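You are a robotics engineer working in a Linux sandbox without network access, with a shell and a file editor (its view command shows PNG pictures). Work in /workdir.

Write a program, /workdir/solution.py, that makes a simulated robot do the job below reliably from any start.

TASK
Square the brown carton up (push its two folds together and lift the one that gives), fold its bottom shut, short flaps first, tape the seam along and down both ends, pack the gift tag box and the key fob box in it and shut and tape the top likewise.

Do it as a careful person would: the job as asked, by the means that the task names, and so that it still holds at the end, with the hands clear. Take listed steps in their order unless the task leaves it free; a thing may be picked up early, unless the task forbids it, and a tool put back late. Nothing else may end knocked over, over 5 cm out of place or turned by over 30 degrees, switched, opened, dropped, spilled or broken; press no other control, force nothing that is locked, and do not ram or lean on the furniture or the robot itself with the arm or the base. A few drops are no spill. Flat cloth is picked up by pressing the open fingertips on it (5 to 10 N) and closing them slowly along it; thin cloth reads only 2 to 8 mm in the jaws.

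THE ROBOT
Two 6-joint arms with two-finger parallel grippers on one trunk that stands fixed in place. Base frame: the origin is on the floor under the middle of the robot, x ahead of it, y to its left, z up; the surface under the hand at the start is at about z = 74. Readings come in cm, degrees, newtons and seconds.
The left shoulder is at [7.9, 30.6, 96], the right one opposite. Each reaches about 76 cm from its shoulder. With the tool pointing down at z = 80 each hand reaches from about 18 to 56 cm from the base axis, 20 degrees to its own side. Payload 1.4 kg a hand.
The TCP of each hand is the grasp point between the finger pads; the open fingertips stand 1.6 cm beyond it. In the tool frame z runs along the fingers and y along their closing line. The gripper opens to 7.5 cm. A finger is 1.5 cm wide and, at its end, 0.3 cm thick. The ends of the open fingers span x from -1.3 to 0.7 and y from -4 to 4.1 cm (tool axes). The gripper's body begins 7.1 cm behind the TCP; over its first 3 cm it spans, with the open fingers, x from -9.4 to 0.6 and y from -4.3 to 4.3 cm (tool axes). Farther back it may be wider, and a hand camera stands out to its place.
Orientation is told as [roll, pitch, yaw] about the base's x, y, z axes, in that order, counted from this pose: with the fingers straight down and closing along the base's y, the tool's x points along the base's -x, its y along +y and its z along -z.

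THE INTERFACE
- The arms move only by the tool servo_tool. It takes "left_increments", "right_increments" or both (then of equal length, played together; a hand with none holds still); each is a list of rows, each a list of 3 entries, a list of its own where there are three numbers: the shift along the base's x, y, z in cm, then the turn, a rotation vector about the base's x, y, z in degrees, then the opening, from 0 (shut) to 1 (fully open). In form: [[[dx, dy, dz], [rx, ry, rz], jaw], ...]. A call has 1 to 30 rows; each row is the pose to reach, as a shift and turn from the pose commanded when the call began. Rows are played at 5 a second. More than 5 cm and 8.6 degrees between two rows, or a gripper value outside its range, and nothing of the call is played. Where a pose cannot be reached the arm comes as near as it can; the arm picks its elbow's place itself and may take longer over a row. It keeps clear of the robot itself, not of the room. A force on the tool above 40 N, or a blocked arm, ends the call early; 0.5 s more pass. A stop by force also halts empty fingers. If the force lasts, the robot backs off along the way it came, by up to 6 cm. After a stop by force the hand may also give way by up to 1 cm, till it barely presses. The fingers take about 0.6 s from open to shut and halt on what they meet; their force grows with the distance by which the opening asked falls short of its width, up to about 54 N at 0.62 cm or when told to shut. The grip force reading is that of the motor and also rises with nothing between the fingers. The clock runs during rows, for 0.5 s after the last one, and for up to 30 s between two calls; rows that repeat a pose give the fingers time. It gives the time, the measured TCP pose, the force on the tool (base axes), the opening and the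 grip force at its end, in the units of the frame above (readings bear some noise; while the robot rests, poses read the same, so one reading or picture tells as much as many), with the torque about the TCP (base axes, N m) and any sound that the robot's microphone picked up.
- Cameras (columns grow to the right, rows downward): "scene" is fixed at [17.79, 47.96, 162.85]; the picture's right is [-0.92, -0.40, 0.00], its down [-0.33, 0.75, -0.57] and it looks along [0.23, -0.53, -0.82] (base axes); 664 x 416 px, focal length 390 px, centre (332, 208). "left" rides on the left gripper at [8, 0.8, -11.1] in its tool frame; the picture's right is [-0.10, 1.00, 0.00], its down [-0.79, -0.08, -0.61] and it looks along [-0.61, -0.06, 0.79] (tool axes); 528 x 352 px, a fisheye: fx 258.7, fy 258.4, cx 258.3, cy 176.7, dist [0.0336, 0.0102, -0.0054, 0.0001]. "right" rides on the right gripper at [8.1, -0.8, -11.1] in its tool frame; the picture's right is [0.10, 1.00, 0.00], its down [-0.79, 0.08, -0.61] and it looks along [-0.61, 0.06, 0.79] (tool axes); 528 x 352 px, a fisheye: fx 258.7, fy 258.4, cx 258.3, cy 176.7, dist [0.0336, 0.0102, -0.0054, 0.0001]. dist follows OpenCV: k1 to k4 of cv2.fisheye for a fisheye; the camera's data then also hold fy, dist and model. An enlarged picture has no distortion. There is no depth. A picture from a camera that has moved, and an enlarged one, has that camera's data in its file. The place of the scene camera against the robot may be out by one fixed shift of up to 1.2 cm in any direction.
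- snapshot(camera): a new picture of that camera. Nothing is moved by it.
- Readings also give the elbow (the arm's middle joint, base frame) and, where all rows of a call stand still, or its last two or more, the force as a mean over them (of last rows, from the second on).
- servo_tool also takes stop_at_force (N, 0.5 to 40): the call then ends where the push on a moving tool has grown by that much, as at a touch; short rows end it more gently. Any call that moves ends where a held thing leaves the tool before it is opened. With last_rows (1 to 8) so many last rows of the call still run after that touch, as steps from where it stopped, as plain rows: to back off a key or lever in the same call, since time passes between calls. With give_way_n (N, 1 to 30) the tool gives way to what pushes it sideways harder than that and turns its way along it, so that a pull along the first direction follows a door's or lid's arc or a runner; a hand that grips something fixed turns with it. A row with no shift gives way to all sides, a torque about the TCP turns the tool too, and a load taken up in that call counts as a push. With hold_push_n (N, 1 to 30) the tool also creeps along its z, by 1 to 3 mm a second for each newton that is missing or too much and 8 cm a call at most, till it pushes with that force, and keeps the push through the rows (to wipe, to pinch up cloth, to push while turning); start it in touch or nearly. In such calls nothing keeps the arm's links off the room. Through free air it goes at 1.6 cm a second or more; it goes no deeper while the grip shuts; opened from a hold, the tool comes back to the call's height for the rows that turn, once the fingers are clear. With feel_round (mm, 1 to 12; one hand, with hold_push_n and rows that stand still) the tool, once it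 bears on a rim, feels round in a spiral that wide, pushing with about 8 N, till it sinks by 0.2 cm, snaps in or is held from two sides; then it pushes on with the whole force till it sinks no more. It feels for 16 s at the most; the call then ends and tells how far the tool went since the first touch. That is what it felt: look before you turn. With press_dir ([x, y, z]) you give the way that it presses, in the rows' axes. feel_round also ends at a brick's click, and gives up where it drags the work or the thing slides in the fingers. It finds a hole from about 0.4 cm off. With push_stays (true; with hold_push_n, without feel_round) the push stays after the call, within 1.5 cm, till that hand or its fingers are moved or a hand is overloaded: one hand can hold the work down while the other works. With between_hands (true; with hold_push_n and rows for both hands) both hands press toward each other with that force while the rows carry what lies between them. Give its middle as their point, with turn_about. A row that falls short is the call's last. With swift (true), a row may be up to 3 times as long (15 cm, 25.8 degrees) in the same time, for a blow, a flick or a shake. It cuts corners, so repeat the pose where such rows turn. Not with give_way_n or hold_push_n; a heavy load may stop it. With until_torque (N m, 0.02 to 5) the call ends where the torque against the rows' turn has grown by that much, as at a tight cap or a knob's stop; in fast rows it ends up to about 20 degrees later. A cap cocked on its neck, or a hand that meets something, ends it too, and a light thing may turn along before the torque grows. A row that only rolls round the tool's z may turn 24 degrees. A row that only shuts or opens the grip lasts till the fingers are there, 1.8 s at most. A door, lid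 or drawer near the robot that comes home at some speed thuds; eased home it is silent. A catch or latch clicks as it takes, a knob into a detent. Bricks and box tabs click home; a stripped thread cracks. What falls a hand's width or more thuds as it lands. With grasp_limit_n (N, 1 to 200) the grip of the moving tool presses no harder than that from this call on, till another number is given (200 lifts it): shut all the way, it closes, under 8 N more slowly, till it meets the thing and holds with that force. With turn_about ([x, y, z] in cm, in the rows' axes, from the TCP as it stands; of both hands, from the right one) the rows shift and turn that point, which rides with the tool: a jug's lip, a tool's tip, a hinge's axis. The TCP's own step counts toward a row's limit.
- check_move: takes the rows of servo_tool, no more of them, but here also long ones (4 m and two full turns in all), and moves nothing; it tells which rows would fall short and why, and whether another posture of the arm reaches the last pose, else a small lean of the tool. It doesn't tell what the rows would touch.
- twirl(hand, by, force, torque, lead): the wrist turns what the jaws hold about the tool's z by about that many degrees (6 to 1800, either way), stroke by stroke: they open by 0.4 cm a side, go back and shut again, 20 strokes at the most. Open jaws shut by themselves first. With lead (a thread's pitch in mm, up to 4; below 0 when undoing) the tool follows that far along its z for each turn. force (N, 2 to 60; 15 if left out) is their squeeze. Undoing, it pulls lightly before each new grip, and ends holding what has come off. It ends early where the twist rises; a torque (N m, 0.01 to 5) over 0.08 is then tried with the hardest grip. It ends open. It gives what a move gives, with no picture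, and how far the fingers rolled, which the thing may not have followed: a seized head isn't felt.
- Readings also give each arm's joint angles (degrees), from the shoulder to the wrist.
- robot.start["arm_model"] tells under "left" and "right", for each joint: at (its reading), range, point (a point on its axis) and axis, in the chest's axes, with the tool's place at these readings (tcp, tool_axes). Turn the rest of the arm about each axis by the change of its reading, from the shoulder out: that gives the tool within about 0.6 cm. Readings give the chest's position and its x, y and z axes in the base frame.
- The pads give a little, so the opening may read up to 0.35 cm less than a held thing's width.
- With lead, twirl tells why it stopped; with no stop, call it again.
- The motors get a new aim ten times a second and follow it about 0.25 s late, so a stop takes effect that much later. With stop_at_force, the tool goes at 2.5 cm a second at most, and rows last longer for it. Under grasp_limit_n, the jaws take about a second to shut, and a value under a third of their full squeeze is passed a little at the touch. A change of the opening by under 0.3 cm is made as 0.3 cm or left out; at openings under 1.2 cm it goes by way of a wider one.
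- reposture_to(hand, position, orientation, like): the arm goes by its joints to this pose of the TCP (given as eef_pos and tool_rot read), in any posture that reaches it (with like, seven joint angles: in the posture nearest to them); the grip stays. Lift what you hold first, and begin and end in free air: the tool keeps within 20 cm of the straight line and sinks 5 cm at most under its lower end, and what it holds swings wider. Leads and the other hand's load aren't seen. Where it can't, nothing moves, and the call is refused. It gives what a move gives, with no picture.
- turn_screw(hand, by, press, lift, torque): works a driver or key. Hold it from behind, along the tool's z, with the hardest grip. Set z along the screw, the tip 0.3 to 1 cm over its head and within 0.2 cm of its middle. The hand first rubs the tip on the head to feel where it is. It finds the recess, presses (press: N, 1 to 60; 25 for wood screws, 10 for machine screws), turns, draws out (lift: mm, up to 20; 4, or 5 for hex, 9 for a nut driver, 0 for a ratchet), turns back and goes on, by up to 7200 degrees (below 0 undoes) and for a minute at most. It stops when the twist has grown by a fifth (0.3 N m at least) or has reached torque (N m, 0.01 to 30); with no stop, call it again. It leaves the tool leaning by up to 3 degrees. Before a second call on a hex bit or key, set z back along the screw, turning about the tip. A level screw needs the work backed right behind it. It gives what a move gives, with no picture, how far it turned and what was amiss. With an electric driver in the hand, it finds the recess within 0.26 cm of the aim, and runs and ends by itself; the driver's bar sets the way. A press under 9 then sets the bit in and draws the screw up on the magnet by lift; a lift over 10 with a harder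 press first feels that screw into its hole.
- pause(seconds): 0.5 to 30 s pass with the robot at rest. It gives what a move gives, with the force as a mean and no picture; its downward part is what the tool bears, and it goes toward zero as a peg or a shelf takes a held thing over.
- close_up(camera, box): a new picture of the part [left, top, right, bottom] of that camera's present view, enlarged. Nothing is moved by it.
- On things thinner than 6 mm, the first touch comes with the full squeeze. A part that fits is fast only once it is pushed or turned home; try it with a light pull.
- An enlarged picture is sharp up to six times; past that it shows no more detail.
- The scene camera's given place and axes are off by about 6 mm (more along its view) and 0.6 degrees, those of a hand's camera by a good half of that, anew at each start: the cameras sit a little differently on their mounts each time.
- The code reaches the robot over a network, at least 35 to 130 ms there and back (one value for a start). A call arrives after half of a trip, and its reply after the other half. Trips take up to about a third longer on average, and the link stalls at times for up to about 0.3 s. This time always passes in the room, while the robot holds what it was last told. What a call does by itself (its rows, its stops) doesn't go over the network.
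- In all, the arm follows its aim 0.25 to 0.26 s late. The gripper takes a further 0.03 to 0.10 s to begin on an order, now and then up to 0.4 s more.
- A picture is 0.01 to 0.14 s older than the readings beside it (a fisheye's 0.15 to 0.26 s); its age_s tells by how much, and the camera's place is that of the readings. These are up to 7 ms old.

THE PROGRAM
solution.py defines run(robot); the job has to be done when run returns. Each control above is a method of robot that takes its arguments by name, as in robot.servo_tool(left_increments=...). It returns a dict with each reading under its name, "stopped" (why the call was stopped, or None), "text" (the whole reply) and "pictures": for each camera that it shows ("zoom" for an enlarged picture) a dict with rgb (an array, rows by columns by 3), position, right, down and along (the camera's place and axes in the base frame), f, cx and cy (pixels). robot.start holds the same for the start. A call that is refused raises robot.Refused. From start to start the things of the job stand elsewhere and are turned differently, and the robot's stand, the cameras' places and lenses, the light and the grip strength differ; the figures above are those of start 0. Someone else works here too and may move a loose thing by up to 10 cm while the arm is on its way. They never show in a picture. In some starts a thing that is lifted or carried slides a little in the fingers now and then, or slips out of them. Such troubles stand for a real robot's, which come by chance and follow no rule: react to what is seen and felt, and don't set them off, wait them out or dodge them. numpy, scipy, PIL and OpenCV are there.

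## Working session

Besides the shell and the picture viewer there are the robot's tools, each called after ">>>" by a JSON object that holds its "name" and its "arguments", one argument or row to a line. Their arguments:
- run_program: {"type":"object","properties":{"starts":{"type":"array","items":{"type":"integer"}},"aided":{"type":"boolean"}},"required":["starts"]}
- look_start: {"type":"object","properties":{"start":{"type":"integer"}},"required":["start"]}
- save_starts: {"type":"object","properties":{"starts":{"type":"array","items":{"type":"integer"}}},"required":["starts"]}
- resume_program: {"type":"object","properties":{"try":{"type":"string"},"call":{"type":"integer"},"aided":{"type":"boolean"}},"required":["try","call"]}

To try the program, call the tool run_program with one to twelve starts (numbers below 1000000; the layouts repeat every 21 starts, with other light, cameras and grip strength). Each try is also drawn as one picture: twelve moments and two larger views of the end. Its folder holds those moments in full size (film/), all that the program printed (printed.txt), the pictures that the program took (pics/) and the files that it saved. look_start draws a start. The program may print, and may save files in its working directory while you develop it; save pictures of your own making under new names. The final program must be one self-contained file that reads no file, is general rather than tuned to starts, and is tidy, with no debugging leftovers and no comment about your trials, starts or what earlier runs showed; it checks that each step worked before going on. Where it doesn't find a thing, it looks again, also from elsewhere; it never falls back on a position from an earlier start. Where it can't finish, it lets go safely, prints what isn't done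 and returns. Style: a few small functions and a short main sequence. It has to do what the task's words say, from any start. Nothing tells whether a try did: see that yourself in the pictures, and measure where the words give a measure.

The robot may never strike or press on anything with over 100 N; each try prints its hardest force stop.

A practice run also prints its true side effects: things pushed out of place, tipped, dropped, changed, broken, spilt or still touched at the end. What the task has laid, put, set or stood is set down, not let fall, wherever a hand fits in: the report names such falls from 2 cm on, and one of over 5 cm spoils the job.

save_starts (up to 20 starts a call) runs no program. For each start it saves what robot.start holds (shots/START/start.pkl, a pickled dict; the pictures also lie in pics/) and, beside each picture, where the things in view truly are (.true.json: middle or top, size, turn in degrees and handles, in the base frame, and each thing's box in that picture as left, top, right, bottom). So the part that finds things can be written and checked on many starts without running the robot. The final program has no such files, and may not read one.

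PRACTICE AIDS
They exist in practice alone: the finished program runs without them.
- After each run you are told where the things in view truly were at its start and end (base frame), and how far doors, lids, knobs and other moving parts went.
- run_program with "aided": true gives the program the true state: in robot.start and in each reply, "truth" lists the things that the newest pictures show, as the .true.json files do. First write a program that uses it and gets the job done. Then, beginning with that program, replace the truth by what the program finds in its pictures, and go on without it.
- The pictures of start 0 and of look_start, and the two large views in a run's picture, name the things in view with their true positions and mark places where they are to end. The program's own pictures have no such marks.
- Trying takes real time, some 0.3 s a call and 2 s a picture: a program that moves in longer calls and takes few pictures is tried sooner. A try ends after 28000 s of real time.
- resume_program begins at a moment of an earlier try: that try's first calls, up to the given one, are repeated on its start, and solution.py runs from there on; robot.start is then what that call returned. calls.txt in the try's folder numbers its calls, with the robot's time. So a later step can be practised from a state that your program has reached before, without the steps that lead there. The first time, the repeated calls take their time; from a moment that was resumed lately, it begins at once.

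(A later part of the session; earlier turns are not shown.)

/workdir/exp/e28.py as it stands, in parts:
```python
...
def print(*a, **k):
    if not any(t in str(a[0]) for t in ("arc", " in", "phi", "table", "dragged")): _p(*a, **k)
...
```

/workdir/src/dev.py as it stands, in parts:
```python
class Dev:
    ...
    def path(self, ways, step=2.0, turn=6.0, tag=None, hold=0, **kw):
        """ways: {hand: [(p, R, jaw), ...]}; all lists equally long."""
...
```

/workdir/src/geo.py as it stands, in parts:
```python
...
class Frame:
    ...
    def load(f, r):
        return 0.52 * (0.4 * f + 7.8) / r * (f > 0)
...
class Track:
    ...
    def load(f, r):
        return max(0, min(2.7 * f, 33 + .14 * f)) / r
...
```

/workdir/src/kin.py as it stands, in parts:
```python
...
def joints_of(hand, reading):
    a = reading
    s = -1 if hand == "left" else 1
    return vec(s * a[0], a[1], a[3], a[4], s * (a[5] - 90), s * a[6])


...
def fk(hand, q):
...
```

```bash
cd /workdir && for r in 073 074 075 076 077 078 079; do echo "== $r"; grep -h "roller" runs/${r}_*/printed.txt | sed 's/axis \[[^]]*\]//' | cut -c1-150; done | head -90; grep -h "gap" runs/069*/printed.txt | head -3
```

```text
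== 073
[130] edge 0 roller [-12.3   0.2   0.1] alpha 87.4  F [-3.9  0.1  0. ] left [ 2.   0.2 -0.2]  ['heard: rip']
[131] edge 30 roller [-12.3   0.5   0.1] alpha 87.3  F [-3.7 -0.3  0.8] left [ 2.   0.2 -0.2]  
[132] edge 60 roller [-12.4   1.3  -0.5] alpha 87.3  F [-2.7  0.2  1. ] left [ 2.   0.2 -0.2]  
[133] edge 90 roller [-12.5   1.7  -1.2] alpha 87.0  F [-1.2 -0.6 -0.2] left [ 2.   0.2 -0.2]  
[134] top -10 roller [-12.4   2.3  -2. ] alpha 85.7  F [-2.2 -0.3  0.1] left [ 2.2  0.2 -0.3]  
[135] top -8.5 roller [-12.3   2.3  -2. ] alpha 83.8  F [-3.2 -0.5 -0.3] left [ 2.2  0.2 -0.3]  
[136] top -7 roller [-12.2   2.4  -1.8] alpha 82.1  F [-4.  -0.6 -0.5] left [ 2.3  0.2 -0.3]  
[138] top -5 roller [-10.1   2.4  -1.6] alpha 81.5  F [-4.2 -0.5 -0.5] left [ 4.2  0.1 -0.1]  
[139] top -3 roller [-8.1  2.5 -1.6] alpha 81.3  F [-4.3 -0.5 -0.4] left [ 6.1  0.1 -0.1]  
[140] top -1 roller [-6.2  2.6 -1.7] alpha 81.4  F [-4.3 -0.4 -0.2] left [ 8.  0. -0.]  
[142] free roller [-0.8  3.3 -2.3] alpha 89.2  F [-0.5  0.1  0.9] left [13.5 -0.   4.3]  ['heard: snap']
== 074
[130] edge -12.4 0.5 roller [-12.   -0.1   0.8] alpha 87.9  F [-3.   0.4  1. ] left [ 2.   0.2 -0.2]  
[131] edge -12.2 1.3 roller [-10.2  -0.    1.6] alpha 89.8  F [-0.6 -0.1  1. ] left [ 2.   0.2 -0.2]  
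[132] edge -11.6 1.8 roller [-9.9 -0.1  1.6] alpha 89.7  F [ 0.3 -0.6  0. ] left [ 2.   0.2 -0.2]  
[133] edge -10.8 1.7 roller [-10.5   0.1   1.6] alpha 87.7  F [0.3 0.1 1.2] left [ 2.   0.2 -0.2]  
[134] edge -10.5 1.5 roller [-10.5   0.1   1.4] alpha 87.2  F [ 0.1 -0.5  4.9] left [ 2.   0.2 -0.3]  ['heard: snap, rip']
[135] top -9 roller [-10.   -0.    1.4] alpha 85.9  F [-0.5 -0.1  5.6] left [ 2.   0.2 -0.3]  
[136] top -7.5 roller [-8.8 -0.1  1.4] alpha 85.5  F [-0.6 -0.1  5.6] left [ 2.   0.2 -0.3]  ['heard: rip']
[137] top -6 roller [-7.1 -0.2  1.4] alpha 85.5  F [-0.6 -0.5  5.3] left [ 2.   0.2 -0.3]  
[139] hop roller [-7.1 -0.2  1.4] alpha 85.6  F [-0.6 -0.4  5.4] left [3.  0.  1.3]  
[140] free roller [-7.1 -0.2  1.4] alpha 85.7  F [-0.5 -0.4  5.4] left [14.1 -0.1  3.7]  
[142] top -3 roller [-3.6 -0.   1.4] alpha 74.7  F [-0.3 -0.5  5.4] left [15.5 -4.4  3.9]  ['heard: rip, rip']
[143] top 0 roller [-0.5  0.1  1.4] alpha 60.0  F [-0.3 -0.2  5.6] left [17. -9.  4.]  ['heard: rip, rip']
[144] top 4 roller [3.9 0.3 1.4] alpha 45.1  F [0.6 0.8 6.4] left [ 19.  -15.1   3.9]  ['heard: rip, rip']
== 075
[145] top 6 roller [5.8 0.3 1.3] alpha 36.5  F [0.1 0.3 5.4] left [ 19.  -15.1   3.9]  ['heard: rip']
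[146] top 8 roller [7.7 0.2 1.3] alpha 28.2  F [-0.7 -0.3  5.3] left [ 19.  -15.1   3.9]  ['heard: rip']
[147] top 9.7 roller [9.4 0.2 1.3] alpha 28.0  F [-0.5 -0.2  5.5] left [ 19.  -15.1   3.9]  ['heard: rip']
[150] held roller [9.4 0.5 1.2] alpha 27.7  F [-0.3  0.2  5.4] left [ 2.3 -3.4 -0.3]  
== 076
[145] top roller [9.2 0.4 1.3] alpha 25.8  F [-0.8 -0.3  5.5] left [ 19.  -15.1   3.9]  ['heard: rip, rip, rip']
[148] held roller [9.3 0.3 1.3] alpha 25.9  F [-0.6 -0.3  5.5] left [-4.2 -4.  -0.5]  
[149] edge roller [12.6 -0.2 -0.2] alpha 26.5  F [0.9 0.  0.5] left [-4.2 -4.  -0.5]  
[150] down -0.8 roller [13.5 -0.5 -2.8] alpha 28.9  F [1.9 0.7 4.1] left [-5.5 -3.8  0.8] stopped in row 7 (left hand): the arm was blocked (hand on s
[151] down -1.5 roller [10.5  0.4  1.5] alpha 20.6  F [2.2 0.8 3.6] left [-5.2 -3.7  0.6] stopped in row 30 (left hand): the arm was blocked (hand on 
[152] down -2.2 roller [8.6 2.7 1.5] alpha 17.7  F [2.4 0.7 3.5] left [-5.4 -3.6  0.7] stopped in row 30 (left hand): the arm was blocked (hand on som
[153] down -2.9 roller [7.9 3.2 1.5] alpha 16.1  F [2.4 0.7 3.4] left [-5.6 -3.4  0.8] stopped in row 30 (left hand): the arm was blocked (hand on som
[154] down -3.6 roller [7.5 3.5 1.5] alpha 15.0  F [2.4 0.7 3.4] left [-5.6 -3.3  0.7] stopped in row 30 (left hand): the arm was blocked (hand on som
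[155] down -4.3 roller [7.3 3.8 1.4] alpha 14.2  F [2.4 0.7 3.3] left [-5.2 -3.3  0.6] stopped in row 30 (left hand): the arm was blocked (hand on som
[156] down -5 roller [6.9 3.9 1.5] alpha 12.0  F [2.4 0.7 3.2] left [-5.4 -3.1  0.6] stopped in row 30 (left hand): the arm was blocked (hand on somet
[157] down -5.7 roller [6.6 4.2 1.4] alpha 11.0  F [2.4 0.7 3.1] left [-5.5 -3.1  0.6] stopped in row 30 (left hand): the arm was blocked (hand on som
[158] down -6.4 roller [6.4 4.3 1.4] alpha 9.7  F [2.4 0.6 3. ] left [-5.7 -2.9  0.8] stopped in row 30 (left hand): the arm was blocked (hand on some
[159] down -7.2 roller [6.1 4.4 1.4] alpha 8.0  F [2.3 0.6 2.9] left [-5.7 -2.9  0.8] stopped in row 30 (left hand): the arm was blocked (hand on some
[160] off 12.5 roller [8.9 1.5 0.2] alpha 15.0  F [-0.8  0.8 10.4] left [-4.3 -3.3 -0.7]  
[161] off 13.2 roller [9.8 1.  0.1] alpha 15.3  F [-0.6  0.2 10.7] left [-4.3 -3.3 -0.7]  
[162] off 14.5 roller [11.2  0.8  0.1] alpha 15.3  F [-0.7 -0.3 10.7] left [-4.3 -3.3 -0.7]  
[163] pause roller [11.2  0.8  0.1] alpha 15.3  F [-0.7 -0.3 10.7] left [-4.3 -3.3 -0.7]  
[164] side 2 roller [15.1  1.7 -6.6] alpha 31.8  F [2.2 1.  1. ] left [-4.3 -3.3 -0.7]  
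== 077
[150] down -0.8 roller [12.   0.2 -0.4] alpha 25.8  F [ 5.3 -0.   0.2] left [-4.2 -4.  -0.6]  ['heard: rip']
[151] down -1.5 roller [12.   0.2 -0.9] alpha 26.0  F [5.7 0.2 0.6] left [-4.2 -4.  -0.6]  
[152] down -2.2 roller [12.1  0.2 -1.7] alpha 25.9  F [5.7 0.2 0.5] left [-4.2 -4.  -0.6]  ['heard: rip']
[153] down -2.9 roller [12.1  0.2 -2.3] alpha 25.8  F [5.5 0.3 0.3] left [-4.2 -4.  -0.6]  
[154] down -3.6 roller [12.1  0.2 -3. ] alpha 25.8  F [5.6 0.3 0.5] left [-4.2 -4.  -0.6]  
[155] down -4.3 roller [12.1  0.2 -3.6] alpha 25.9  F [5.7 0.4 0.5] left [-4.2 -4.  -0.6]  ['heard: rip']
[156] down -5 roller [12.1  0.1 -4.4] alpha 25.9  F [5.6 0.3 0.5] left [-4.2 -4.  -0.6]  
[157] down -5.7 roller [12.1  0.2 -5.2] alpha 25.8  F [5.6 0.3 0.5] left [-4.2 -4.  -0.6]  
[158] down -6.4 roller [12.1  0.1 -6. ] alpha 25.8  F [5.6 0.3 0.5] left [-4.2 -4.  -0.6]  
[159] down -7.2 roller [12.1  0.2 -6.7] alpha 25.8  F [5.6 0.3 0.5] left [-4.2 -4.  -0.6]  
[160] off 12.5 roller [12.5 -0.1 -7. ] alpha 26.4  F [0.3 0.2 0.2] left [-4.2 -4.  -0.6]  
[161] off 13.2 roller [13.2 -0.1 -7.1] alpha 26.3  F [ 0.1 -0.  -0. ] left [-4.2 -3.9 -0.5]  
[162] off 14.5 roller [14.6 -0.2 -7.1] alpha 26.4  F [ 0.2 -0.1  0.2] left [-4.2 -3.9 -0.5]  
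[163] pause roller [14.6 -0.3 -7. ] alpha 26.4  F [ 0.2 -0.2  0.3] left [-4.2 -3.9 -0.5]  
[164] side 0 roller [15.1  0.  -6.2] alpha 34.1  F [0.5 0.4 0.5] left [-4.2 -3.9 -0.5]  
[165] side 2 roller [16.1  1.7 -4. ] alpha 40.4  F [-0.2 -0.6 -0.1] left [-4.2 -3.9 -0.5]  
[166] side 4 roller [16.2  3.5 -2. ] alpha 40.5  F [-0.3 -1.1 -0. ] left [-4.2 -3.9 -0.5]  
== 078
[158] tilt 35 roller [12.   0.  -5.4] alpha 34.7  F [5.7 0.1 0.7] left [-4.2 -4.  -0.6]  
[159] tilt 44 roller [12.  -0.1 -5.5] alpha 44.0  F [ 3.1 -0.   0.5] left [-4.2 -3.9 -0.6]  
== 079
[171] back roller [15.2 -0.  -4. ] alpha 40.2  F [0.9 0.8 0.9] left [ 24.4 -34.    3.3]  
[172] tilt 44 roller [12.4 -0.1 -6.5] alpha 44.0  F [0.4 0.4 0.5] left [ 24.4 -34.    3.3]  
[173] tilt 52 roller [12.7 -0.3 -6.6] alpha 52.2  F [-0.1 -0.5  0.1] left [ 24.4 -34.    3.3]  
[174] tilt 58 roller [13.  -0.5 -6.5] alpha 58.4  F [-0.4 -1.5 -1. ] left [ 24.4 -34.    3.3]  
[175] tilt 64 roller [13.4 -0.5 -6.4] alpha 64.6  F [ 0.2 -0.5 -0. ] left [ 24.4 -34.    3.3]  
[176] tilt 70 roller [13.6 -0.6 -6.3] alpha 70.5  F [ 0.1 -1.  -0.5] left [ 24.4 -34.    3.3]  
[177] tilt 78 roller [13.7 -0.8 -6. ] alpha 78.3  F [ 0.2 -0.9 -0.3] left [ 24.4 -34.    3.3]  
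[178] off 14.5 roller [14.6 -0.  -6.1] alpha 78.1  F [-0.2 -2.3 -2.7] left [ 24.4 -34.    3.3]  
[179] off 16 roller [16.1 -0.2 -5.6] alpha 78.2  F [ 0.1 -0.3 -0.2] left [ 24.4 -34.    3.3]  
[180] off 18 roller [18.1 -0.2 -5. ] alpha 78.2  F [-0.  -1.  -0.8] left [ 24.4 -34.    3.3]  ['heard: snap']
[181] off 20 roller [20.1 -0.3 -2.8] alpha 78.3  F [ 0.  -0.8 -0.4] left [ 24.4 -34.    3.3]  
[182] off 21 roller [21.1 -0.4  0.2] alpha 78.4  F [ 0.1 -0.7 -0.4] left [ 24.4 -34.    3.3]  
[183] off 21 roller [21.1 -0.4  4.2] alpha 78.4  F [ 0.  -0.9 -0.5] left [ 24.4 -34.    3.3]  
[93] roll 0 err [ 0.   0.1 -0.1] [ 0.4  0.2 -0.1] gap 0.26 51.2
[94] roll 30 err [-0.   0.1  0.2] [1.8 0.4 0.3] gap 0.26 50.7
[95] roll 60 err [-0.   0.1 -0. ] [ 1.7  0.6 -0.2] gap 0.26 50.7
```

```bash
cd /workdir && for r in 041 043; do echo "== $r";  sed 's/ u \[.*\] w \[[^]]*\]//' runs/${r}_*/printed.txt | cut -c1-150 | head -26; done; for r in 036 037 038 039 040; do echo "== $r"; cut -c1-130 runs/${r}_*/printed.txt | head -14; done; python3 - <<'E'
import pickle,numpy as np,json,glob
for s in range(20):
    d=pickle.load(open(f'/workdir/shots/{s}/start.pkl','rb'))
    T={}
    for f in glob.glob(f'/workdir/shots/{s}/**/*.true.json',recursive=True):
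        for t in json.load(open(f))['things']: T[t['name']]=t
    g=lambda n:(T[n]['centre'][:2],T[n]['yaw']) if n in T else None
    print(s,d['left_eef_pos'],d['right_eef_pos'],'C',g('brown carton'),'G',g('gift tag box'),'R',g('key fob box'),'gun',g('blue tape gun'),'leaf',g('leaflet'))
E
```

```text
== 041
[14] dragged r [42.7 -7.4 75.3] F [ 1. -2.  5.]  
{'centre': [43.2, -1.3, 74.2], 'yaw': -93.0, 'tilt': 0}
      gift tag box {'centre': [64.8, 18.5, 77.7], 'yaw': -91.0, 'tilt': 0, 'foot_top_z': [74.0, 81.5]}
      key fob box {'centre': [62.7, 29.5, 77.0], 'yaw': -91.0, 'tilt': 0, 'foot_top_z': [74.0, 80.0]}
[18] table l [43.5 11.5 73.5] F [ 0. -0.  3.] r [ 41.8 -29.   74. ] F [ 0. -0.  4.]  
[24] in l [43.9  9.9 73.6] F [0. 4. 5.] r [ 41.6 -26.9  74.4] F [-0. -1. -0.]  
[25] arc l [43.8  9.8 73.6] F [1. 5. 1.] r [ 41.5 -26.6  74.4] F [-0. -5. -1.]  
2.0
[26] arc l [43.8  9.7 73.7] F [1. 9. 1.] r [ 41.4 -26.5  75.5] F [-1. -8. -1.]  
2.0
[27] arc l [43.8  9.6 73.8] F [ 1. 14.  1.] r [ 41.3 -26.3  75.7] F [ -1. -14.  -0.]  
2.0
[28] arc l [43.8  9.5 73.8] F [ 1. 17.  0.] r [ 41.3 -26.2  75.7] F [ -1. -16.  -1.]  
2.0
[29] arc l [43.7  9.4 73.8] F [ 1. 20.  0.] r [ 41.4 -26.1  75.9] F [ -1. -19.   1.]  
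2.0
[30] arc l [43.7  9.3 73.8] F [ 2. 23. -0.] r [ 41.4 -26.   75.9] F [ -1. -22.   0.]  
2.0
[31] arc l [43.8  9.2 73.8] F [ 2. 25. -1.] r [ 41.5 -25.9  75.9] F [ -1. -25.   1.]  
2.0
[32] arc l [43.8  9.1 73.9] F [ 2. 28. -1.] r [ 41.5 -25.8  75.8] F [ -1. -27.   0.]  
2.0
== 043
[14] dragged r [42.7 -7.3 75.3] F [ 0. -2.  6.]  
{'centre': [42.7, -0.2, 74.2], 'yaw': -90.0, 'tilt': 0}
      gift tag box {'centre': [64.8, 18.5, 77.7], 'yaw': -91.0, 'tilt': 0, 'foot_top_z': [74.0, 81.5]}
      key fob box {'centre': [62.5, 29.4, 77.0], 'yaw': -91.0, 'tilt': 0, 'foot_top_z': [74.0, 80.0]}
[18] table l [42.3 12.8 73.5] F [-0.  0.  3.] r [ 42.8 -27.9  74. ] F [ 0. -0.  4.]  
[24] in l [42.8 11.2 73.5] F [-0.  4.  5.] r [ 42.7 -25.7  75.1] F [-0. -1. -0.]  
[25] arc l [42.8 11.1 73.6] F [0. 6. 2.] r [ 42.5 -25.5  75.1] F [-0. -5. -1.]  
2.0
[26] arc l [42.8 10.9 73.7] F [ 0. 14.  1.] r [ 42.3 -25.1  76.1] F [ -0. -13.  -0.]  
5.5
[28] arc l [43.1 11.5 73.6] F [0. 4. 1.] r [ 42.8 -10.9  89.9] F [ 0. -2.  1.]  
87.9
[29] arc l [43.  11.6 73.5] F [0. 2. 2.] r [42.5 -1.3 85.8] F [-0. -2.  4.]  
135.0
[30] arc l [43.  11.6 73.5] F [0. 2. 2.] r [ 42.4 -15.7  88.7] F [-0. -0.  1.]  
73.9
   [32] carton [42.3 -2.8 81.5] th 70.9 {} res 0.07 10
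[35] grip l [42.5  8.3 81.8] F [-1.  8.  1.] r [ 42.4 -14.1  82.3] F [ -3. -10.   3.]  
   [35] carton [42.6 -2.9 81.9] th 88.6 {} res 0.08 10
[36] phi 0 l [42.2  8.4 82.5] F [-1.  8.  0.] r [ 42.1 -14.1  82.8] F [-1. -8.  0.]  
   [36] carton [42.4 -2.9 82.5] th 89.1 {} res 0.06 10
[37] phi 10 l [42.1  8.6 84.6] F [-0.  7. -0.] r [ 41.7 -14.   84.8] F [-2. -9.  1.]  
   [37] carton [41.9 -2.7 84.4] th 89.4 {} res 0.06 10
[38] phi 20 l [41.7  7.9 87.2] F [ 1.  3. -0.] r [ 41.3 -12.8  86.7] F [ 1. -2. -2.]  
   [38] carton [42.5 -1.8 84.8] th 62.4 {} res 0.08 10
== 036
[13] pin l [42.   2.5 74.5] F [-1.  1. 16.]  
[15] straight r [ 43.1 -25.1  75.2] F [-0. -0.  8.]  
[16]   1.5 -23.5 r [ 43.1 -24.9  75.3] F [ 0. -2.  8.]  
{'centre': [43.4, -4.6, 74.2], 'yaw': -93.0, 'tilt': 0}
[17]   3 -22.0 r [ 43.1 -24.8  75.5] F [ 0. -4.  9.]  
{'centre': [43.4, -4.6, 74.2], 'yaw': -93.0, 'tilt': 0}
[18]   4.5 -20.5 r [ 43.1 -23.3  75.6] F [ 0. -5.  9.]  
{'centre': [43.4, -4.5, 74.2], 'yaw': -93.0, 'tilt': 0}
[19]   6 -19.0 r [ 43.1 -22.3  75.6] F [ 0. -5.  9.]  
{'centre': [43.4, -4.5, 74.2], 'yaw': -93.0, 'tilt': 0}
[22] slant22 r [ 43.  -24.9  75.5] F [-2. -0. 12.]  
[23]   1.5 -23.5 r [ 42.9 -24.7  75.6] F [-3. -2. 13.]  
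{'centre': [43.4, -4.5, 74.2], 'yaw': -93.0, 'tilt': 0}
[24]   3 -22.0 r [ 42.9 -24.7  75.7] F [-3. -4. 14.]  
== 037
Traceback (most recent call last):
  File "solution.py", line 543, in run
    square_up(d)
    ~~~~~~~~~^^^
  File "solution.py", line 512, in square_up
    "right": [tip_cmd("right", H + u * 16.5 + Z * 14, RR, jaw=0), tip_cmd("right", H + u * 16.5 + Z * 1.5, RR)]})
              ~~~~~~~^^^^^^^^^^^^^^^^^^^^^^^^^^^^^^^^^^^^^^^^^^^
  File "solution.py", line 375, in tip_cmd
    return (*loaded(h, np.array(tip, float) - R @ OFF[h], R, [(np.array(tip, float), -np.array(push, float))]), jaw)
             ~~~~~~^^^^^^^^^^^^^^^^^^^^^^^^^^^^^^^^^^^^^^^^^^^^^^^^^^^^^^^^^^^^^^^^^^^^^^^^^^^^^^^^^^^^^^^^^^^
== 038
[3] table l [45.   1.  73.5] F [ 0. -0.  3.] r [ 45.  -39.   75.1] F [-1. -0.  7.]  
[9] in l [45.5 -0.6 73.6] F [-0.  4.  4.] r [ 45.6 -37.8  75. ] F [-1. -0.  2.]  
[10] arc l [45.3 -2.6 74.3] F [0. 1. 0.] r [ 44.9 -35.   75.6] F [-0.  0. -1.]  
2.0
[11] arc l [45.3 -4.2 75.3] F [0. 1. 0.] r [ 44.8 -33.6  77.4] F [-0. -0. -1.]  
2.0
[12] arc l [44.9 -6.9 77.2] F [ 0.  0. -0.] r [ 44.5 -30.9  78.7] F [ 0. -0.  0.]  
2.0
[13] arc l [44.5 -8.2 78.2] F [-0.  0. -1.] r [ 44.3 -29.6  79.3] F [ 0. -1.  0.]  
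2.0
[14] arc l [44.2 -9.4 79.4] F [-0.  0. -0.] r [ 44.  -28.4  79.9] F [-0. -0.  0.]  
2.0
[15] arc l [ 43.7 -10.8  80.4] F [ 0. -1. -1.] r [ 43.9 -27.1  80.3] F [ 0.  0. -0.]  
2.0
== 039
[3] dragged r [ 43.8 -13.3  75.3] F [ 1. -2.  5.]  
{'centre': [44.2, -6.6, 74.2], 'yaw': -91.0, 'tilt': 0}
[7] table l [44.1  6.3 73.5] F [ 0. -0.  3.] r [ 43.9 -34.3  74.1] F [ 0. -0.  4.]  
[13] in l [44.6  4.6 73.6] F [-0.  3.  4.] r [ 43.8 -32.3  74.6] F [-0. -1. -0.]  
[14] arc l [44.6  4.5 73.7] F [0. 6. 2.] r [ 43.8 -32.2  74.6] F [-0. -6. -1.]  
2.0
[15] arc l [44.6  4.4 73.7] F [0. 9. 1.] r [ 43.7 -32.   75.3] F [-0. -8. -2.]  
2.0
[16] arc l [44.5  4.2 73.8] F [ 0. 14.  1.] r [ 43.5 -31.8  75.7] F [ -0. -13.  -1.]  
2.0
[17] arc l [44.5  4.1 73.8] F [ 1. 17.  0.] r [ 43.6 -31.7  75.8] F [ -0. -16.  -0.]  
2.0
[18] arc l [44.6  3.9 73.9] F [ 1. 19. -0.] r [ 43.6 -31.6  75.9] F [ -0. -19.   0.]  
6.2
== 040
135.0
24 62 70.2
rest 69.5
26 130 134.5
134.7
28 62 70.4
rest 70.1
30 130 133.7
134.1
32 62 69.5
rest 69.1
34 130 133.1
0 [30.13, 39.15, 97.69] [27.98, -27.88, 102.48] C ([45.4, -25.7], -101.0) G ([63.6, -5.3], -51.0) R ([57.7, 8.7], 59.0) gun None leaf None
1 [28.53, 42.36, 97.49] [22.91, -49.43, 97.8] C ([44.4, -16.6], -104.0) G ([51.8, 1.7], 69.0) R ([52.6, 12.9], -109.0) gun ([47.1, -56.3], 0.0) leaf None
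2 [26.98, 45.49, 98.12] [29.37, -15.91, 98.04] C ([52.4, -11.4], -90.0) G ([65.0, 11.3], -63.0) R ([49.6, 19.3], -171.0) gun None leaf None
3 [25.48, 47.28, 97.91] [26.73, -45.22, 97.69] C ([48.5, -6.5], -76.0) G ([51.5, 14.9], 88.0) R ([45.7, 25.8], -95.0) gun ([54.3, -45.0], 16.0) leaf None
4 [28.47, 42.68, 97.96] [27.82, -18.33, 102.91] C ([46.0, -15.9], -81.0) G ([52.9, 2.1], -98.0) R ([57.4, 15.0], 171.0) gun None leaf None
5 [29.88, 40.06, 97.91] [32.38, -27.79, 103.14] C None G ([51.6, -2.6], 21.0) R ([54.5, 11.8], -142.0) gun None leaf None
6 [26.97, 45.33, 97.85] [25.09, -47.02, 101.11] C ([51.2, -11.2], -90.0) G ([60.7, 9.0], -160.0) R ([51.6, 20.3], -180.0) gun ([52.2, -50.2], 0.0) leaf None
7 [26.14, 46.35, 97.86] [26.15, -46.33, 97.9] C ([53.6, -9.2], -95.0) G ([53.3, 11.4], -111.0) R ([44.0, 24.4], 152.0) gun ([49.0, -44.9], -18.0) leaf None
8 [30.81, 37.52, 97.96] [33.23, -31.89, 98.08] C ([55.9, -33.8], -107.0) G ([62.0, -7.2], -52.0) R ([50.9, 6.1], 172.0) gun None leaf None
9 [27.23, 45.21, 97.84] [28.38, -17.57, 101.2] C ([49.3, -11.2], -78.0) G ([54.9, 7.3], 107.0) R ([53.9, 21.0], 62.0) gun None leaf None
10 [25.54, 47.24, 102.69] [31.35, -11.31, 98.06] C ([45.4, -6.0], -45.0) G ([55.5, 14.9], -72.0) R ([39.4, 26.7], 91.0) gun None leaf None
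11 [29.74, 39.96, 97.85] [32.53, -22.43, 97.96] C ([45.8, -21.6], -86.0) G ([51.4, -4.2], -108.0) R ([52.7, 10.5], 145.0) gun None leaf None
12 [28.61, 42.55, 100.25] [33.44, -20.74, 97.93] C ([47.9, -15.3], -79.0) G ([63.3, -0.5], 82.0) R ([51.3, 10.9], -20.0) gun None leaf None
13 [27.15, 45.06, 97.98] [24.86, -47.23, 102.39] C ([45.3, -11.9], -90.0) G ([62.5, 8.4], -69.0) R ([48.1, 21.5], -135.0) gun ([59.5, -46.9], -22.0) leaf None
14 [28.29, 43.09, 97.89] [23.53, -49.01, 97.98] C ([53.4, -17.6], -114.0) G ([58.2, 3.5], -94.0) R ([60.5, 15.1], 65.0) gun ([56.0, -55.1], 25.0) leaf None
15 [28.09, 43.29, 97.83] [23.71, -48.92, 97.83] C ([46.3, -16.1], -107.0) G ([55.7, 4.8], -92.0) R ([57.9, 16.3], -48.0) gun ([55.5, -56.7], 8.0) leaf None
16 [24.82, 47.9, 100.67] [27.31, -44.47, 97.62] C ([39.5, -4.8], -89.0) G ([51.8, 11.9], -81.0) R ([34.3, 26.5], -155.0) gun ([43.1, -43.8], 17.0) leaf None
17 [25.3, 47.28, 98.0] [30.08, -14.01, 100.6] C ([47.9, -5.7], -85.0) G ([53.7, 12.8], -113.0) R ([55.2, 25.8], -150.0) gun None leaf None
18 [26.34, 45.65, 97.84] [29.16, -16.27, 98.06] C ([47.7, -9.4], -93.0) G ([58.6, 9.8], 88.0) R ([41.9, 20.6], -88.0) gun None leaf None
19 [28.85, 42.25, 97.76] [31.25, -23.8, 97.95] C ([46.3, -16.8], -88.0) G ([57.0, 0.8], -85.0) R ([49.4, 13.2], 4.0) gun None leaf None
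```

```bash
mkdir -p /workdir/prog && cd /workdir/prog && cat > a_model.py <<'E'
"""Squares up a flat carton, shuts and tapes its bottom, packs two boxes in it, shuts and tapes its top.

Lengths are in cm, angles in degrees and forces in N, in the robot's base frame. Things are found by
fitting their outlines to the pictures of the two hand cameras. The joints are soft, so a push is
made by commanding the joint deflection that goes with it, and it is felt the same way.
"""
from collections import namedtuple
from itertools import product

import cv2
import numpy as np
from scipy.ndimage import map_coordinates
from scipy.optimize import least_squares
from scipy.spatial.distance import cdist
from scipy.spatial.transform import Rotation

X, Y, Z = np.eye(3)
DOWN = np.diag([-1.0, 1.0, -1.0])
SIDE = {"left": 1, "right": -1}
TABLE = 74.0


class Failed(Exception):
    """A step didn't work out."""


# ---------------------------------------------------------------- geometry

def vec(*values):
    return np.array(values, float)


def unit(v):
    return v / np.linalg.norm(v)


def sin(degrees):
    return np.sin(np.radians(degrees))


def cos(degrees):
    return np.cos(np.radians(degrees))


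def bearing(v):
    return np.degrees(np.arctan2(v[1], v[0]))


def wrap(angle, near=0.0, period=360):
    return near + (angle - near + period / 2) % period - period / 2


def rot(axis, degrees):
    """Rotation about a unit axis; an array of angles gives a stack of matrices."""
    a = np.asarray(degrees, float)[..., None, None]
    K = np.array([[0, -axis[2], axis[1]], [axis[2], 0, -axis[0]], [-axis[1], axis[0], 0]])
    return np.eye(3) + sin(a) * K + (1 - cos(a)) * (K @ K)


def to_rotvec(R):
    return Rotation.from_matrix(R).as_rotvec(degrees=True)


def from_rotvec(v):
    return Rotation.from_rotvec(v, degrees=True).as_matrix()


def aim(azimuth, tilt, roll=0.0):
    """Tool axes: tilted from straight down toward an azimuth, then rolled about the fingers."""
    return rot(Z, azimuth) @ rot(Y, -tilt) @ DOWN @ rot(Z, roll)


class Frame:
    """A level frame with axes U (at the azimuth), V (to the left of U) and Z."""

    def __init__(self, origin, azimuth):
        self.origin, self.azimuth, self.axes = vec(*origin), azimuth, rot(Z, azimuth)
        self.U, self.V = self.axes.T[:2]

    def __call__(self, u, v, z):
        return self.origin + self.axes @ vec(u, v, z)

    def of(self, point):
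        return (point - self.origin) @ self.axes

    def toward(self, other, share):
        return Frame(self.origin + (other.origin - self.origin) * share,
                     self.azimuth + (other.azimuth - self.azimuth) * share)


class Solid(namedtuple("Solid", "centre axes half round", defaults=[False])):
    """A cuboid, or a disc about its third axis."""
    CUBE = np.array(list(product((-1, 1), repeat=3)))
    DISC = np.array([(cos(a), sin(a), z) for a in range(0, 360, 20) for z in (-1, 1)])

    def moved(self, R, shift):
        return self._replace(centre=R @ self.centre + shift, axes=R @ self.axes)

    def corners(self):
        return self.centre + ((self.DISC if self.round else self.CUBE) * self.half) @ self.axes.T

    def distance(self, points):
        local = np.abs((points - self.centre) @ self.axes)
        if self.round:
            local[..., :2] = np.hypot(local[..., :1], local[..., 1:2]) * vec(1, 0)
        out = local - self.half
        return np.linalg.norm(np.maximum(out, 0), axis=-1) + np.minimum(out.max(-1), 0)


def block(low, high):
    return Solid((vec(*low) + high) / 2, np.eye(3), (vec(*high) - low) / 2)


# ---------------------------------------------------------------- the arms

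LIMITS = np.array([[-148, 148], [-88, 118], [16, 175], [-88, 88], [-88, 88], [-118, 118]])
STIFFNESS = np.radians(vec(80, 80, 80, 10, 10, 10)) * 100  # N cm per degree
FRICTION = vec(50, 60, 50, 8, 8, 6)  # N cm
UPPER_ARM, FOREARM, WRIST, HAND = vec(0, 0, 26.4), vec(24.5, 0, 6), vec(7.4, 0, 0), vec(4.4, 0, 16.63)
TIP = vec(-0.3, 0, 1.6)
OPENING = 7.5


def shoulder(hand):
    return vec(6, 30 * SIDE[hand], 96)


def forward(hand, q):
    """Tool position and axes, and the points and axes of the six joints, for one or many postures."""
    q = np.moveaxis(q, -1, 0)
    swivel = rot(Z, q[0])
    upper, fore, wrist = (swivel @ rot(Y, a) for a in (q[1], q[1] + q[2] - 90, q[1] + q[2] + q[3] - 90))
    R = wrist @ rot(Z, -q[4]) @ rot(X, q[5]) @ rot(Y, 90)
    chain = shoulder(hand) + np.cumsum([swivel @ X * 0, swivel @ X * 2, upper @ UPPER_ARM, fore @ FOREARM,
                                        wrist @ WRIST, R @ Z * 0], axis=0)
    axes = [swivel @ Z, upper @ Y, upper @ Y, upper @ Y, -wrist @ Z, R @ Z]
    return chain[5] + R @ HAND, R, chain, np.array(axes)


def inverse(hand, p, R):
    """Joint angles for a tool pose; beyond the arm's length the elbow comes out stretched, past its limit."""
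    wrist = p - R @ HAND - shoulder(hand)
    swivel = bearing(wrist)
    R, wrist = rot(Z, -swivel) @ R, rot(Z, -swivel) @ wrist
    sideways = -np.degrees(np.arcsin(np.clip(R[1, 2], -1, 1)))
    pitch = np.degrees(np.arctan2(-R[2, 2], R[0, 2]))
    roll = bearing(((rot(Y, pitch) @ rot(Z, -sideways)).T @ R[:, 1])[1:])
    x, _, z = wrist - rot(Y, pitch) @ WRIST - 2 * X
    a, b, d = np.linalg.norm(UPPER_ARM), np.linalg.norm(FOREARM), np.hypot(x, z)
    at_shoulder, at_elbow = np.degrees(np.arccos(np.clip([(a * a + d * d - b * b) / (2 * a * d),
                                                          (a * a + b * b - d * d) / (2 * a * b)], -1, 1)))
    lift, elbow = bearing((z, x)) - at_shoulder, 180 - at_elbow + bearing(FOREARM[::2])
    return vec(swivel, lift, elbow, wrap(pitch - lift - elbow + 90), sideways, roll)


def margin(q):
    return np.minimum(q - LIMITS[:, 0], LIMITS[:, 1] - q).min()


def levers(hand, q, point):
    """Joint torques per newton at a point that moves with the hand."""
    _, _, chain, axes = forward(hand, q)
    return np.cross(axes, point - chain)


def hand_parts(jaw):
    """Surface points of the two fingers, the body, the motor and the camera, in the tool frame."""
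    profile = [(1.6, -0.7, .25), (0.4, -1.7, .4), (-0.8, -2.8, .6), (-2, -3.8, 1), (-3.4, -5, 1.6),
               (-4.7, -7, 2.2), (-5.6, -9.5, 2.6)]
    finger = np.array([(x, jaw * OPENING / 2 + y, z) for z, back, thick in profile
                       for x in np.linspace(back, .65, int(1.8 - back / 2.5) + 1) for y in (0, thick)])
    body = [(x, y, z) for x in np.linspace(-9.5, .6, 5) for y in (-4.3, 0, 4.3) for z in (-7, -9.4)]
    motor = [(-4.4 + 3.5 * cos(a), 3.5 * sin(a), z) for a in range(0, 360, 60) for z in (-12, -16, -20)]
    camera = list(product((6.9, 10.1), (-1.9, 1.9), (-10.9, -14.1))) + [(x, 0, -12) for x in (1, 3, 5)]
    return [finger, finger * vec(1, -1, 1), np.array(body), np.array(motor), np.array(camera)]


def arm_spheres(hand, q, jaw, load=()):
    """Centres and radii of spheres over the hand, what it carries and the links, for many postures."""
    p, R, chain, _ = forward(hand, q)
    points = np.vstack([*hand_parts(jaw), *load])
    links = [chain[i] + (chain[i + 1] - chain[i]) * t for i, n in ((1, 3), (2, 6), (3, 2))
             for t in np.linspace(0, 1, n + 1)[1:]]
    centres = np.concatenate([p[:, None] + points @ R.transpose(0, 2, 1), np.stack(links, 1)], 1)
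    return centres, np.r_[np.zeros(len(points)), np.full(len(links), 3.5)]


# ---------------------------------------------------------------- the things

CARD = 0.35
HALF_LENGTH, HALF_WIDTH, HALF_HEIGHT, FLAP = 11.0, 7.5, 5.05, 7.6
LYING = np.column_stack([X, Z, -Y])
ROLLER = vec(23.55, -3.35, 0)  # from the middle of the tape gun's handle
GUN_WEIGHT, GUN_BALANCE, GUN_HALF = 4.3, vec(11, 1.2, 0), 2.9
ROOM = [block((-50, -200, 0), (200, 200, TABLE)), block((-15, -43, 0), (15, 43, 89)),
        block((-9, -3.5, 0), (-2, 3.5, 170)), block((69, -90, 0), (200, 60, 78)),
        block((74, -60, 0), (200, 20, 104))]


def carton_solids(stance, shear, long_a=0, long_b=0, short=0, below=0):
    """Walls and flaps, resting on the table; flap angles count inward from in line with the wall."""
    slant = vec(cos(shear), sin(shear), 0)
    walls = [(-slant * HALF_WIDTH, X, HALF_LENGTH, HALF_HEIGHT, long_a),
             (slant * HALF_WIDTH, -X, HALF_LENGTH, HALF_HEIGHT, long_b),
             (X * HALF_LENGTH, slant, HALF_WIDTH, HALF_HEIGHT - CARD, short),
             (-X * HALF_LENGTH, -slant, HALF_WIDTH, HALF_HEIGHT - CARD, short)]
    solids = []
    for middle, along, length, height, above in walls:
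        inward = vec(-along[1], along[0], 0)
        middle = middle - inward * CARD / 2
        solids.append(Solid(middle, np.column_stack([along, Z, inward]), vec(length, height, CARD / 2)))
        for up, fold in ((Z, above), (-Z, below)):
            out, face = up * cos(fold) + inward * sin(fold), inward * cos(fold) - up * sin(fold)
            solids.append(Solid(middle + up * height + out * FLAP / 2, np.column_stack([along, out, face]),
                                vec(length - .3, FLAP / 2, CARD / 2)))
    solids = [s.moved(stance, 0) for s in solids]
    lowest = min(s.centre[2] - np.abs(s.axes[2]) @ s.half for s in solids)
    return [s.moved(np.eye(3), -Z * lowest) for s in solids]


def box_solids(size):
    return [Solid(Z * size[2] / 2, np.eye(3), vec(*size) / 2)]


def gun_solids():
    """Handle, hub, roll, roller and side plate of the tape gun as it lies."""
    parts = [block((-6, -1, -1.7), (7, 1, 1.7)), Solid(vec(13.05, 2.5, 2.3), np.eye(3), vec(3.1, 3.1, .3), True),
             Solid(vec(13.05, 2.5, 0), np.eye(3), vec(5.45, 5.45, 2.4), True),
             Solid(ROLLER, np.eye(3), vec(1.2, 1.2, GUN_HALF), True), block((7, -4, -GUN_HALF), (23.5, 1, -2.4))]
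    return [s.moved(np.eye(3), Z * GUN_HALF) for s in parts]


class Thing:
    """Something on the table: its colour, its shape and where it is believed to be."""

    def __init__(self, name, colour, shape, pose, shown=slice(None), **form):
        self.name, self.colour, self.shape, self.form, self.shown = name, colour, shape, form, shown
        self.pose = vec(*pose)  # x, y, azimuth

    def solids(self, pose=None, **changes):
        x, y, azimuth = self.pose if pose is None else pose
        R = rot(Z, azimuth)
        return [s.moved(R, vec(x, y, TABLE)) for s in self.shape(**{**self.form, **changes})]

    def frame(self, height=0.0):
        return Frame((*self.pose[:2], TABLE + height), self.pose[2])
E
cat > b_rig.py <<'E'


# ---------------------------------------------------------------- moving

# A true tool pose; loads are the (point, force) pairs that act on the hand there.
Goal = namedtuple("Goal", "p R jaw loads", defaults=[None, ()])


def fingertip(tip, R, jaw=0.0, push=vec(0, 0, 0)):
    return Goal(tip - R @ TIP, R, jaw, [(tip, -push)])


def home(hand):
    """Out of the way, with the hand's camera on the working place."""
    return Goal(vec(38, 19 * SIDE[hand], 110), aim(-52 * SIDE[hand], 22), 1.0)


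class Rig:
    """The two arms, their calibration and what is known of the things around them."""

    def __init__(self, robot):
        self.robot, self.reading = robot, robot.start
        self.things, self.heard = [], []
        self.errors = {hand: np.zeros(12) for hand in SIDE}  # joint zeros, camera shift, camera turn
        self.order = {hand: self.read(hand) for hand in SIDE}  # the commanded joint angles
        self.give = {hand: np.zeros(6) for hand in SIDE}  # how far the expected loads bend the joints
        self.jaw = {hand: 1.0 for hand in SIDE}
        self.load = {hand: [] for hand in SIDE}
        self.mounts = {}
        for hand in SIDE:
            camera, (p, R, _, _) = robot.start["pictures"][hand], forward(hand, self.order[hand])
            self.mounts[hand] = (R.T @ (camera["position"] - p), R.T @ camera_axes(camera))

    def read(self, hand):
        R = Rotation.from_euler("xyz", self.reading[hand + "_tool_rot"], degrees=True).as_matrix() @ DOWN
        return inverse(hand, vec(*self.reading[hand + "_eef_pos"]), R)

    def joints(self, hand):
        return self.read(hand) + self.errors[hand][:6]

    def pose(self, hand):
        return forward(hand, self.joints(hand))[:2]

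    def tip(self, hand):
        p, R = self.pose(hand)
        return p + R @ TIP

    def gap(self, hand):
        return self.reading[hand + "_finger_gap"]

    def push(self, hand, point, loads=()):
        """The force that the hand puts out at a point, beyond bearing the known loads."""
        q = self.joints(hand)
        torque = (self.order[hand] - self.read(hand)) * STIFFNESS
        torque += sum(levers(hand, q, where) @ force for where, force in loads)
        return np.linalg.lstsq(levers(hand, q, point) / FRICTION[:, None], torque / FRICTION, rcond=None)[0]

    def solve(self, hand, goal):
        """The joint angles of a goal and how far its loads bend the joints."""
        q = inverse(hand, goal.p, goal.R)
        give = sum((levers(hand, q, where) @ force for where, force in goal.loads), np.zeros(6)) / STIFFNESS
        if margin(q - give - self.errors[hand][:6]) < 0:
            raise Failed(f"the {hand} arm can't reach {goal.p.round()}")
        return q, give

    def play(self, orders, step, turn, rest=0, **options):
        """Leads the hands together through lists of (joint command, jaw), on straight lines."""
        rows = {hand: [] for hand in orders}
        last = {hand: forward(hand, self.order[hand])[:2] for hand in orders}
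        start = dict(last)
        for stage in zip(*orders.values()):
            ends = {hand: forward(hand, q)[:2] for hand, (q, _) in zip(orders, stage)}
            legs = {hand: (p - last[hand][0], to_rotvec(R @ last[hand][1].T)) for hand, (p, R) in ends.items()}
            count = int(max(max(np.linalg.norm(d) / step, np.linalg.norm(w) / turn) for d, w in legs.values())) + 1
            for hand, (_, jaw) in zip(orders, stage):
                self.jaw[hand] = self.jaw[hand] if jaw is None else jaw
                (p, R), (d, w) = last[hand], legs[hand]
                rows[hand] += [(p + d * t, from_rotvec(w * t) @ R, float(self.jaw[hand]))
                               for t in np.arange(1, count + 1) / count]
            last = ends
        rows = {hand: way + way[-1:] * rest for hand, way in rows.items()}
        while any(rows.values()):
            count = min(min(30, within_half_turn(start[hand][1], way)) for hand, way in rows.items())
            for hand, way in rows.items():
                (p0, R0), rows[hand], start[hand] = start[hand], way[count:], way[count - 1][:2]
                options[hand + "_increments"] = [[(p - p0).tolist(), to_rotvec(R @ R0.T).tolist(), jaw]
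                                                 for p, R, jaw in way[:count]]
                self.order[hand] = inverse(hand, *start[hand])
            self.call("servo_tool", orders, **options)

    def call(self, control, hands=(), **options):
        self.reading = getattr(self.robot, control)(**options)
        lines = self.reading["text"].splitlines()
        self.heard += [sound for line in lines if line.startswith("heard:") for sound in line[6:].strip().split(", ")]
        trouble = self.reading["stopped"] or next((line for line in lines if "out of reach" in line), None)
        if trouble:
            for hand in hands:
                self.order[hand], self.give[hand] = self.read(hand), np.zeros(6)
            raise Failed(trouble)

    def move(self, step=1.0, turn=6.0, rest=0, **ways):
        """Moves one hand, or both together, through lists of goals."""
        orders = {}
        for hand, goals in ways.items():
            solved = [self.solve(hand, goal) for goal in goals]
            orders[hand] = [(q - give - self.errors[hand][:6], goal.jaw) for (q, give), goal in zip(solved, goals)]
            self.give[hand] = solved[-1][1]
        self.play(orders, step, turn, rest)

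    def grip(self, hand, jaw, force=200):
        self.play({hand: [(self.order[hand], jaw)]}, 1, 1, rest=4, grasp_limit_n=force)

    def clearance(self, hand, postures, jaw, skip=None):
        """For each posture, the least distance to the room, the things and the other arm."""
        centres, radii = arm_spheres(hand, postures, jaw, self.load[hand])
        solids = ROOM + [s for thing in self.things if thing is not skip for s in thing.solids()]
        gaps = np.min([s.distance(centres) for s in solids], axis=0)
        other = "left" if hand == "right" else "right"
        points, sizes = arm_spheres(other, self.joints(other)[None], self.jaw[other], self.load[other])
        apart = (cdist(centres.reshape(-1, 3), points[0]) - sizes).min(1).reshape(gaps.shape) - 2.5
        return (np.minimum(gaps, apart) - radii).min(1)

    def route_room(self, hand, corners, jaw):
        """Postures along a route in joint space, and by how much it keeps clear of everything."""
        legs = [np.linspace(a, b, int(np.abs(b - a).max() / 3) + 2)[1:] for a, b in zip(corners, corners[1:])]
        postures = np.vstack([corners[0], *legs])
        gaps = self.clearance(hand, postures, jaw)
        gone = np.r_[0, np.cumsum(np.linalg.norm(np.diff(forward(hand, postures)[0], axis=0), axis=1))]
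        need = np.minimum(2.5, np.minimum(gaps[0] + gone / 6, gaps[-1] + (gone[-1] - gone) / 6) - .4)
        return postures, (gaps - need).min()

    def detours(self, hand, start, end):
        """Routes to try: straight, over the top, by way of home, then through random postures."""
        def raised(q, height):
            p, R, _, _ = forward(hand, q)
            return np.clip(inverse(hand, p + Z * height, R), LIMITS[:, 0] + 8, LIMITS[:, 1] - 8)
        middle, rest = (start + end) / 2, inverse(hand, *home(hand)[:2])
        yield [start, end]
        for height in (5, 10, 16):
            yield [start, raised(middle, height), end]
            yield [start, raised(start, height), raised(end, height), end]
        yield [start, raised(start, 5), rest, raised(end, 5), end]
        chance = np.random.default_rng(0)
        for spread in np.linspace(6, 30, 150):
            yield [start, *(raised(q + chance.normal(0, spread, 6), 6) for q in (start, end)), end]

    def travel(self, hand, goal):
        """Goes to a goal through free air, round whatever is in the way."""
        end, give = self.solve(hand, goal)
        start = self.order[hand] + self.give[hand] + self.errors[hand][:6]
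        jaw = self.jaw[hand] if goal.jaw is None else goal.jaw
        best = (None, -np.inf)
        for corners in self.detours(hand, start, end):
            best = max(best, self.route_room(hand, corners, max(jaw, self.jaw[hand])), key=lambda route: route[1])
            if best[1] >= 0:
                break
        if best[1] < -1:
            raise Failed(f"the {hand} arm has no free way to {goal.p.round()}")
        postures = best[0] - np.linspace(self.give[hand], give, len(best[0])) - self.errors[hand][:6]
        self.give[hand] = give
        self.play({hand: [(q, jaw) for q in spaced(hand, postures)]}, step=4.8, turn=8.4)

    def look(self, hand):
        return View(self, hand, self.robot.snapshot(camera=hand)["pictures"][hand])


def within_half_turn(R0, rows):
    return next((i for i, row in enumerate(rows) if np.trace(row[1] @ R0.T) < -.9), len(rows))


def spaced(hand, postures):
    """The same route with one posture for each row that the servo plays."""
    p, R, _, _ = forward(hand, postures)
    turns = np.linalg.norm(to_rotvec(R[1:] @ R[:-1].transpose(0, 2, 1)), axis=1)
    rows = np.r_[0, np.cumsum(np.maximum(np.linalg.norm(np.diff(p, axis=0), axis=1) / 3.5, turns / 7.5) + 1e-6)]
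    marks = np.linspace(0, rows[-1], int(rows[-1]) + 2)[1:]
    return np.column_stack([np.interp(marks, rows, q) for q in postures.T])
E
cd /workdir; cat > tmp/t5.py <<'E'
import pickle,glob,time
exec(open('/workdir/prog/a_model.py').read()+open('/workdir/prog/b_rig.py').read())
np.set_printoptions(precision=2,suppress=True,linewidth=170)
import importlib.util,sys
sys.path.insert(0,'/workdir/src'); import kin
q=vec(10,20,80,30,-40,50)
print(forward('left',q)[0],kin.fk('left',q)[0],inverse('left',*forward('left',q)[:2]))
print(forward('left',np.array([q,q+1]))[2].shape)
for s in range(20):
    d=pickle.load(open(f'/workdir/shots/{s}/start.pkl','rb'))
    e=[np.abs(forward(h,kin.joints_of(h,d[h+'_joint angles']))[0]-d[h+'_eef_pos']).max().round(2) for h in SIDE]
    print(s,e,d['chest position'],d['pictures']['left']['f'],d['pictures']['right']['f'],d['pictures']['left']['rgb'].shape,d['left_finger_gap'],d['right_finger_gap'])
for h in SIDE: print(inverse(h,*home(h)[:2]))
E
python3 tmp/t5.py
```

```text
[ 51.11  51.43 108.74] [ 51.11  51.43 108.74] [ 10.  20.  80.  30. -40.  50.]
(6, 2, 3)
0 [np.float64(0.02), np.float64(0.02)] [0.0, -0.0, 96.0] 258.7 258.7 (352, 528, 3) 7.5 7.5
1 [np.float64(0.02), np.float64(0.03)] [0.01, 0.01, 96.0] 258.7 258.7 (352, 528, 3) 7.51 7.51
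2 [np.float64(0.01), np.float64(0.03)] [-0.0, 0.01, 96.01] 258.7 258.7 (352, 528, 3) 7.5 7.5
3 [np.float64(0.03), np.float64(0.04)] [-0.0, 0.01, 95.99] 258.7 258.7 (352, 528, 3) 7.5 7.5
4 [np.float64(0.03), np.float64(0.02)] [-0.02, -0.01, 96.0] 258.7 258.7 (352, 528, 3) 7.51 7.51
5 [np.float64(0.01), np.float64(0.04)] [0.01, -0.02, 95.99] 258.7 258.7 (352, 528, 3) 7.5 7.5
6 [np.float64(0.02), np.float64(0.03)] [0.0, -0.0, 96.0] 258.7 258.7 (352, 528, 3) 7.5 7.5
7 [np.float64(0.02), np.float64(0.02)] [0.02, -0.01, 95.99] 258.7 258.7 (352, 528, 3) 7.5 7.5
8 [np.float64(0.03), np.float64(0.03)] [0.01, 0.03, 95.98] 258.7 258.7 (352, 528, 3) 7.5 7.5
9 [np.float64(0.04), np.float64(0.02)] [-0.01, -0.01, 96.0] 258.7 258.7 (352, 528, 3) 7.5 7.5
10 [np.float64(0.02), np.float64(0.02)] [-0.0, 0.01, 96.0] 258.7 258.7 (352, 528, 3) 7.49 7.49
11 [np.float64(0.01), np.float64(0.01)] [0.01, 0.0, 96.0] 258.7 258.7 (352, 528, 3) 7.5 7.5
12 [np.float64(0.02), np.float64(0.02)] [0.01, 0.0, 95.98] 258.7 258.7 (352, 528, 3) 7.5 7.5
13 [np.float64(0.02), np.float64(0.03)] [0.0, 0.01, 95.99] 258.7 258.7 (352, 528, 3) 7.5 7.5
14 [np.float64(0.05), np.float64(0.02)] [-0.02, -0.01, 96.01] 258.7 258.7 (352, 528, 3) 7.49 7.49
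15 [np.float64(0.01), np.float64(0.01)] [0.01, -0.02, 96.0] 258.7 258.7 (352, 528, 3) 7.5 7.5
16 [np.float64(0.02), np.float64(0.02)] [-0.0, 0.0, 95.99] 258.7 258.7 (352, 528, 3) 7.5 7.5
17 [np.float64(0.03), np.float64(0.04)] [-0.01, 0.0, 95.99] 258.7 258.7 (352, 528, 3) 7.5 7.5
18 [np.float64(0.02), np.float64(0.03)] [-0.0, 0.0, 96.01] 258.7 258.7 (352, 528, 3) 7.51 7.51
19 [np.float64(0.02), np.float64(0.02)] [0.01, 0.01, 95.98] 258.7 258.7 (352, 528, 3) 7.49 7.49
[-16.88  12.52  61.99  87.19  12.45  33.11]
[ 16.88  12.52  61.99  87.19 -12.45 -33.11]
```

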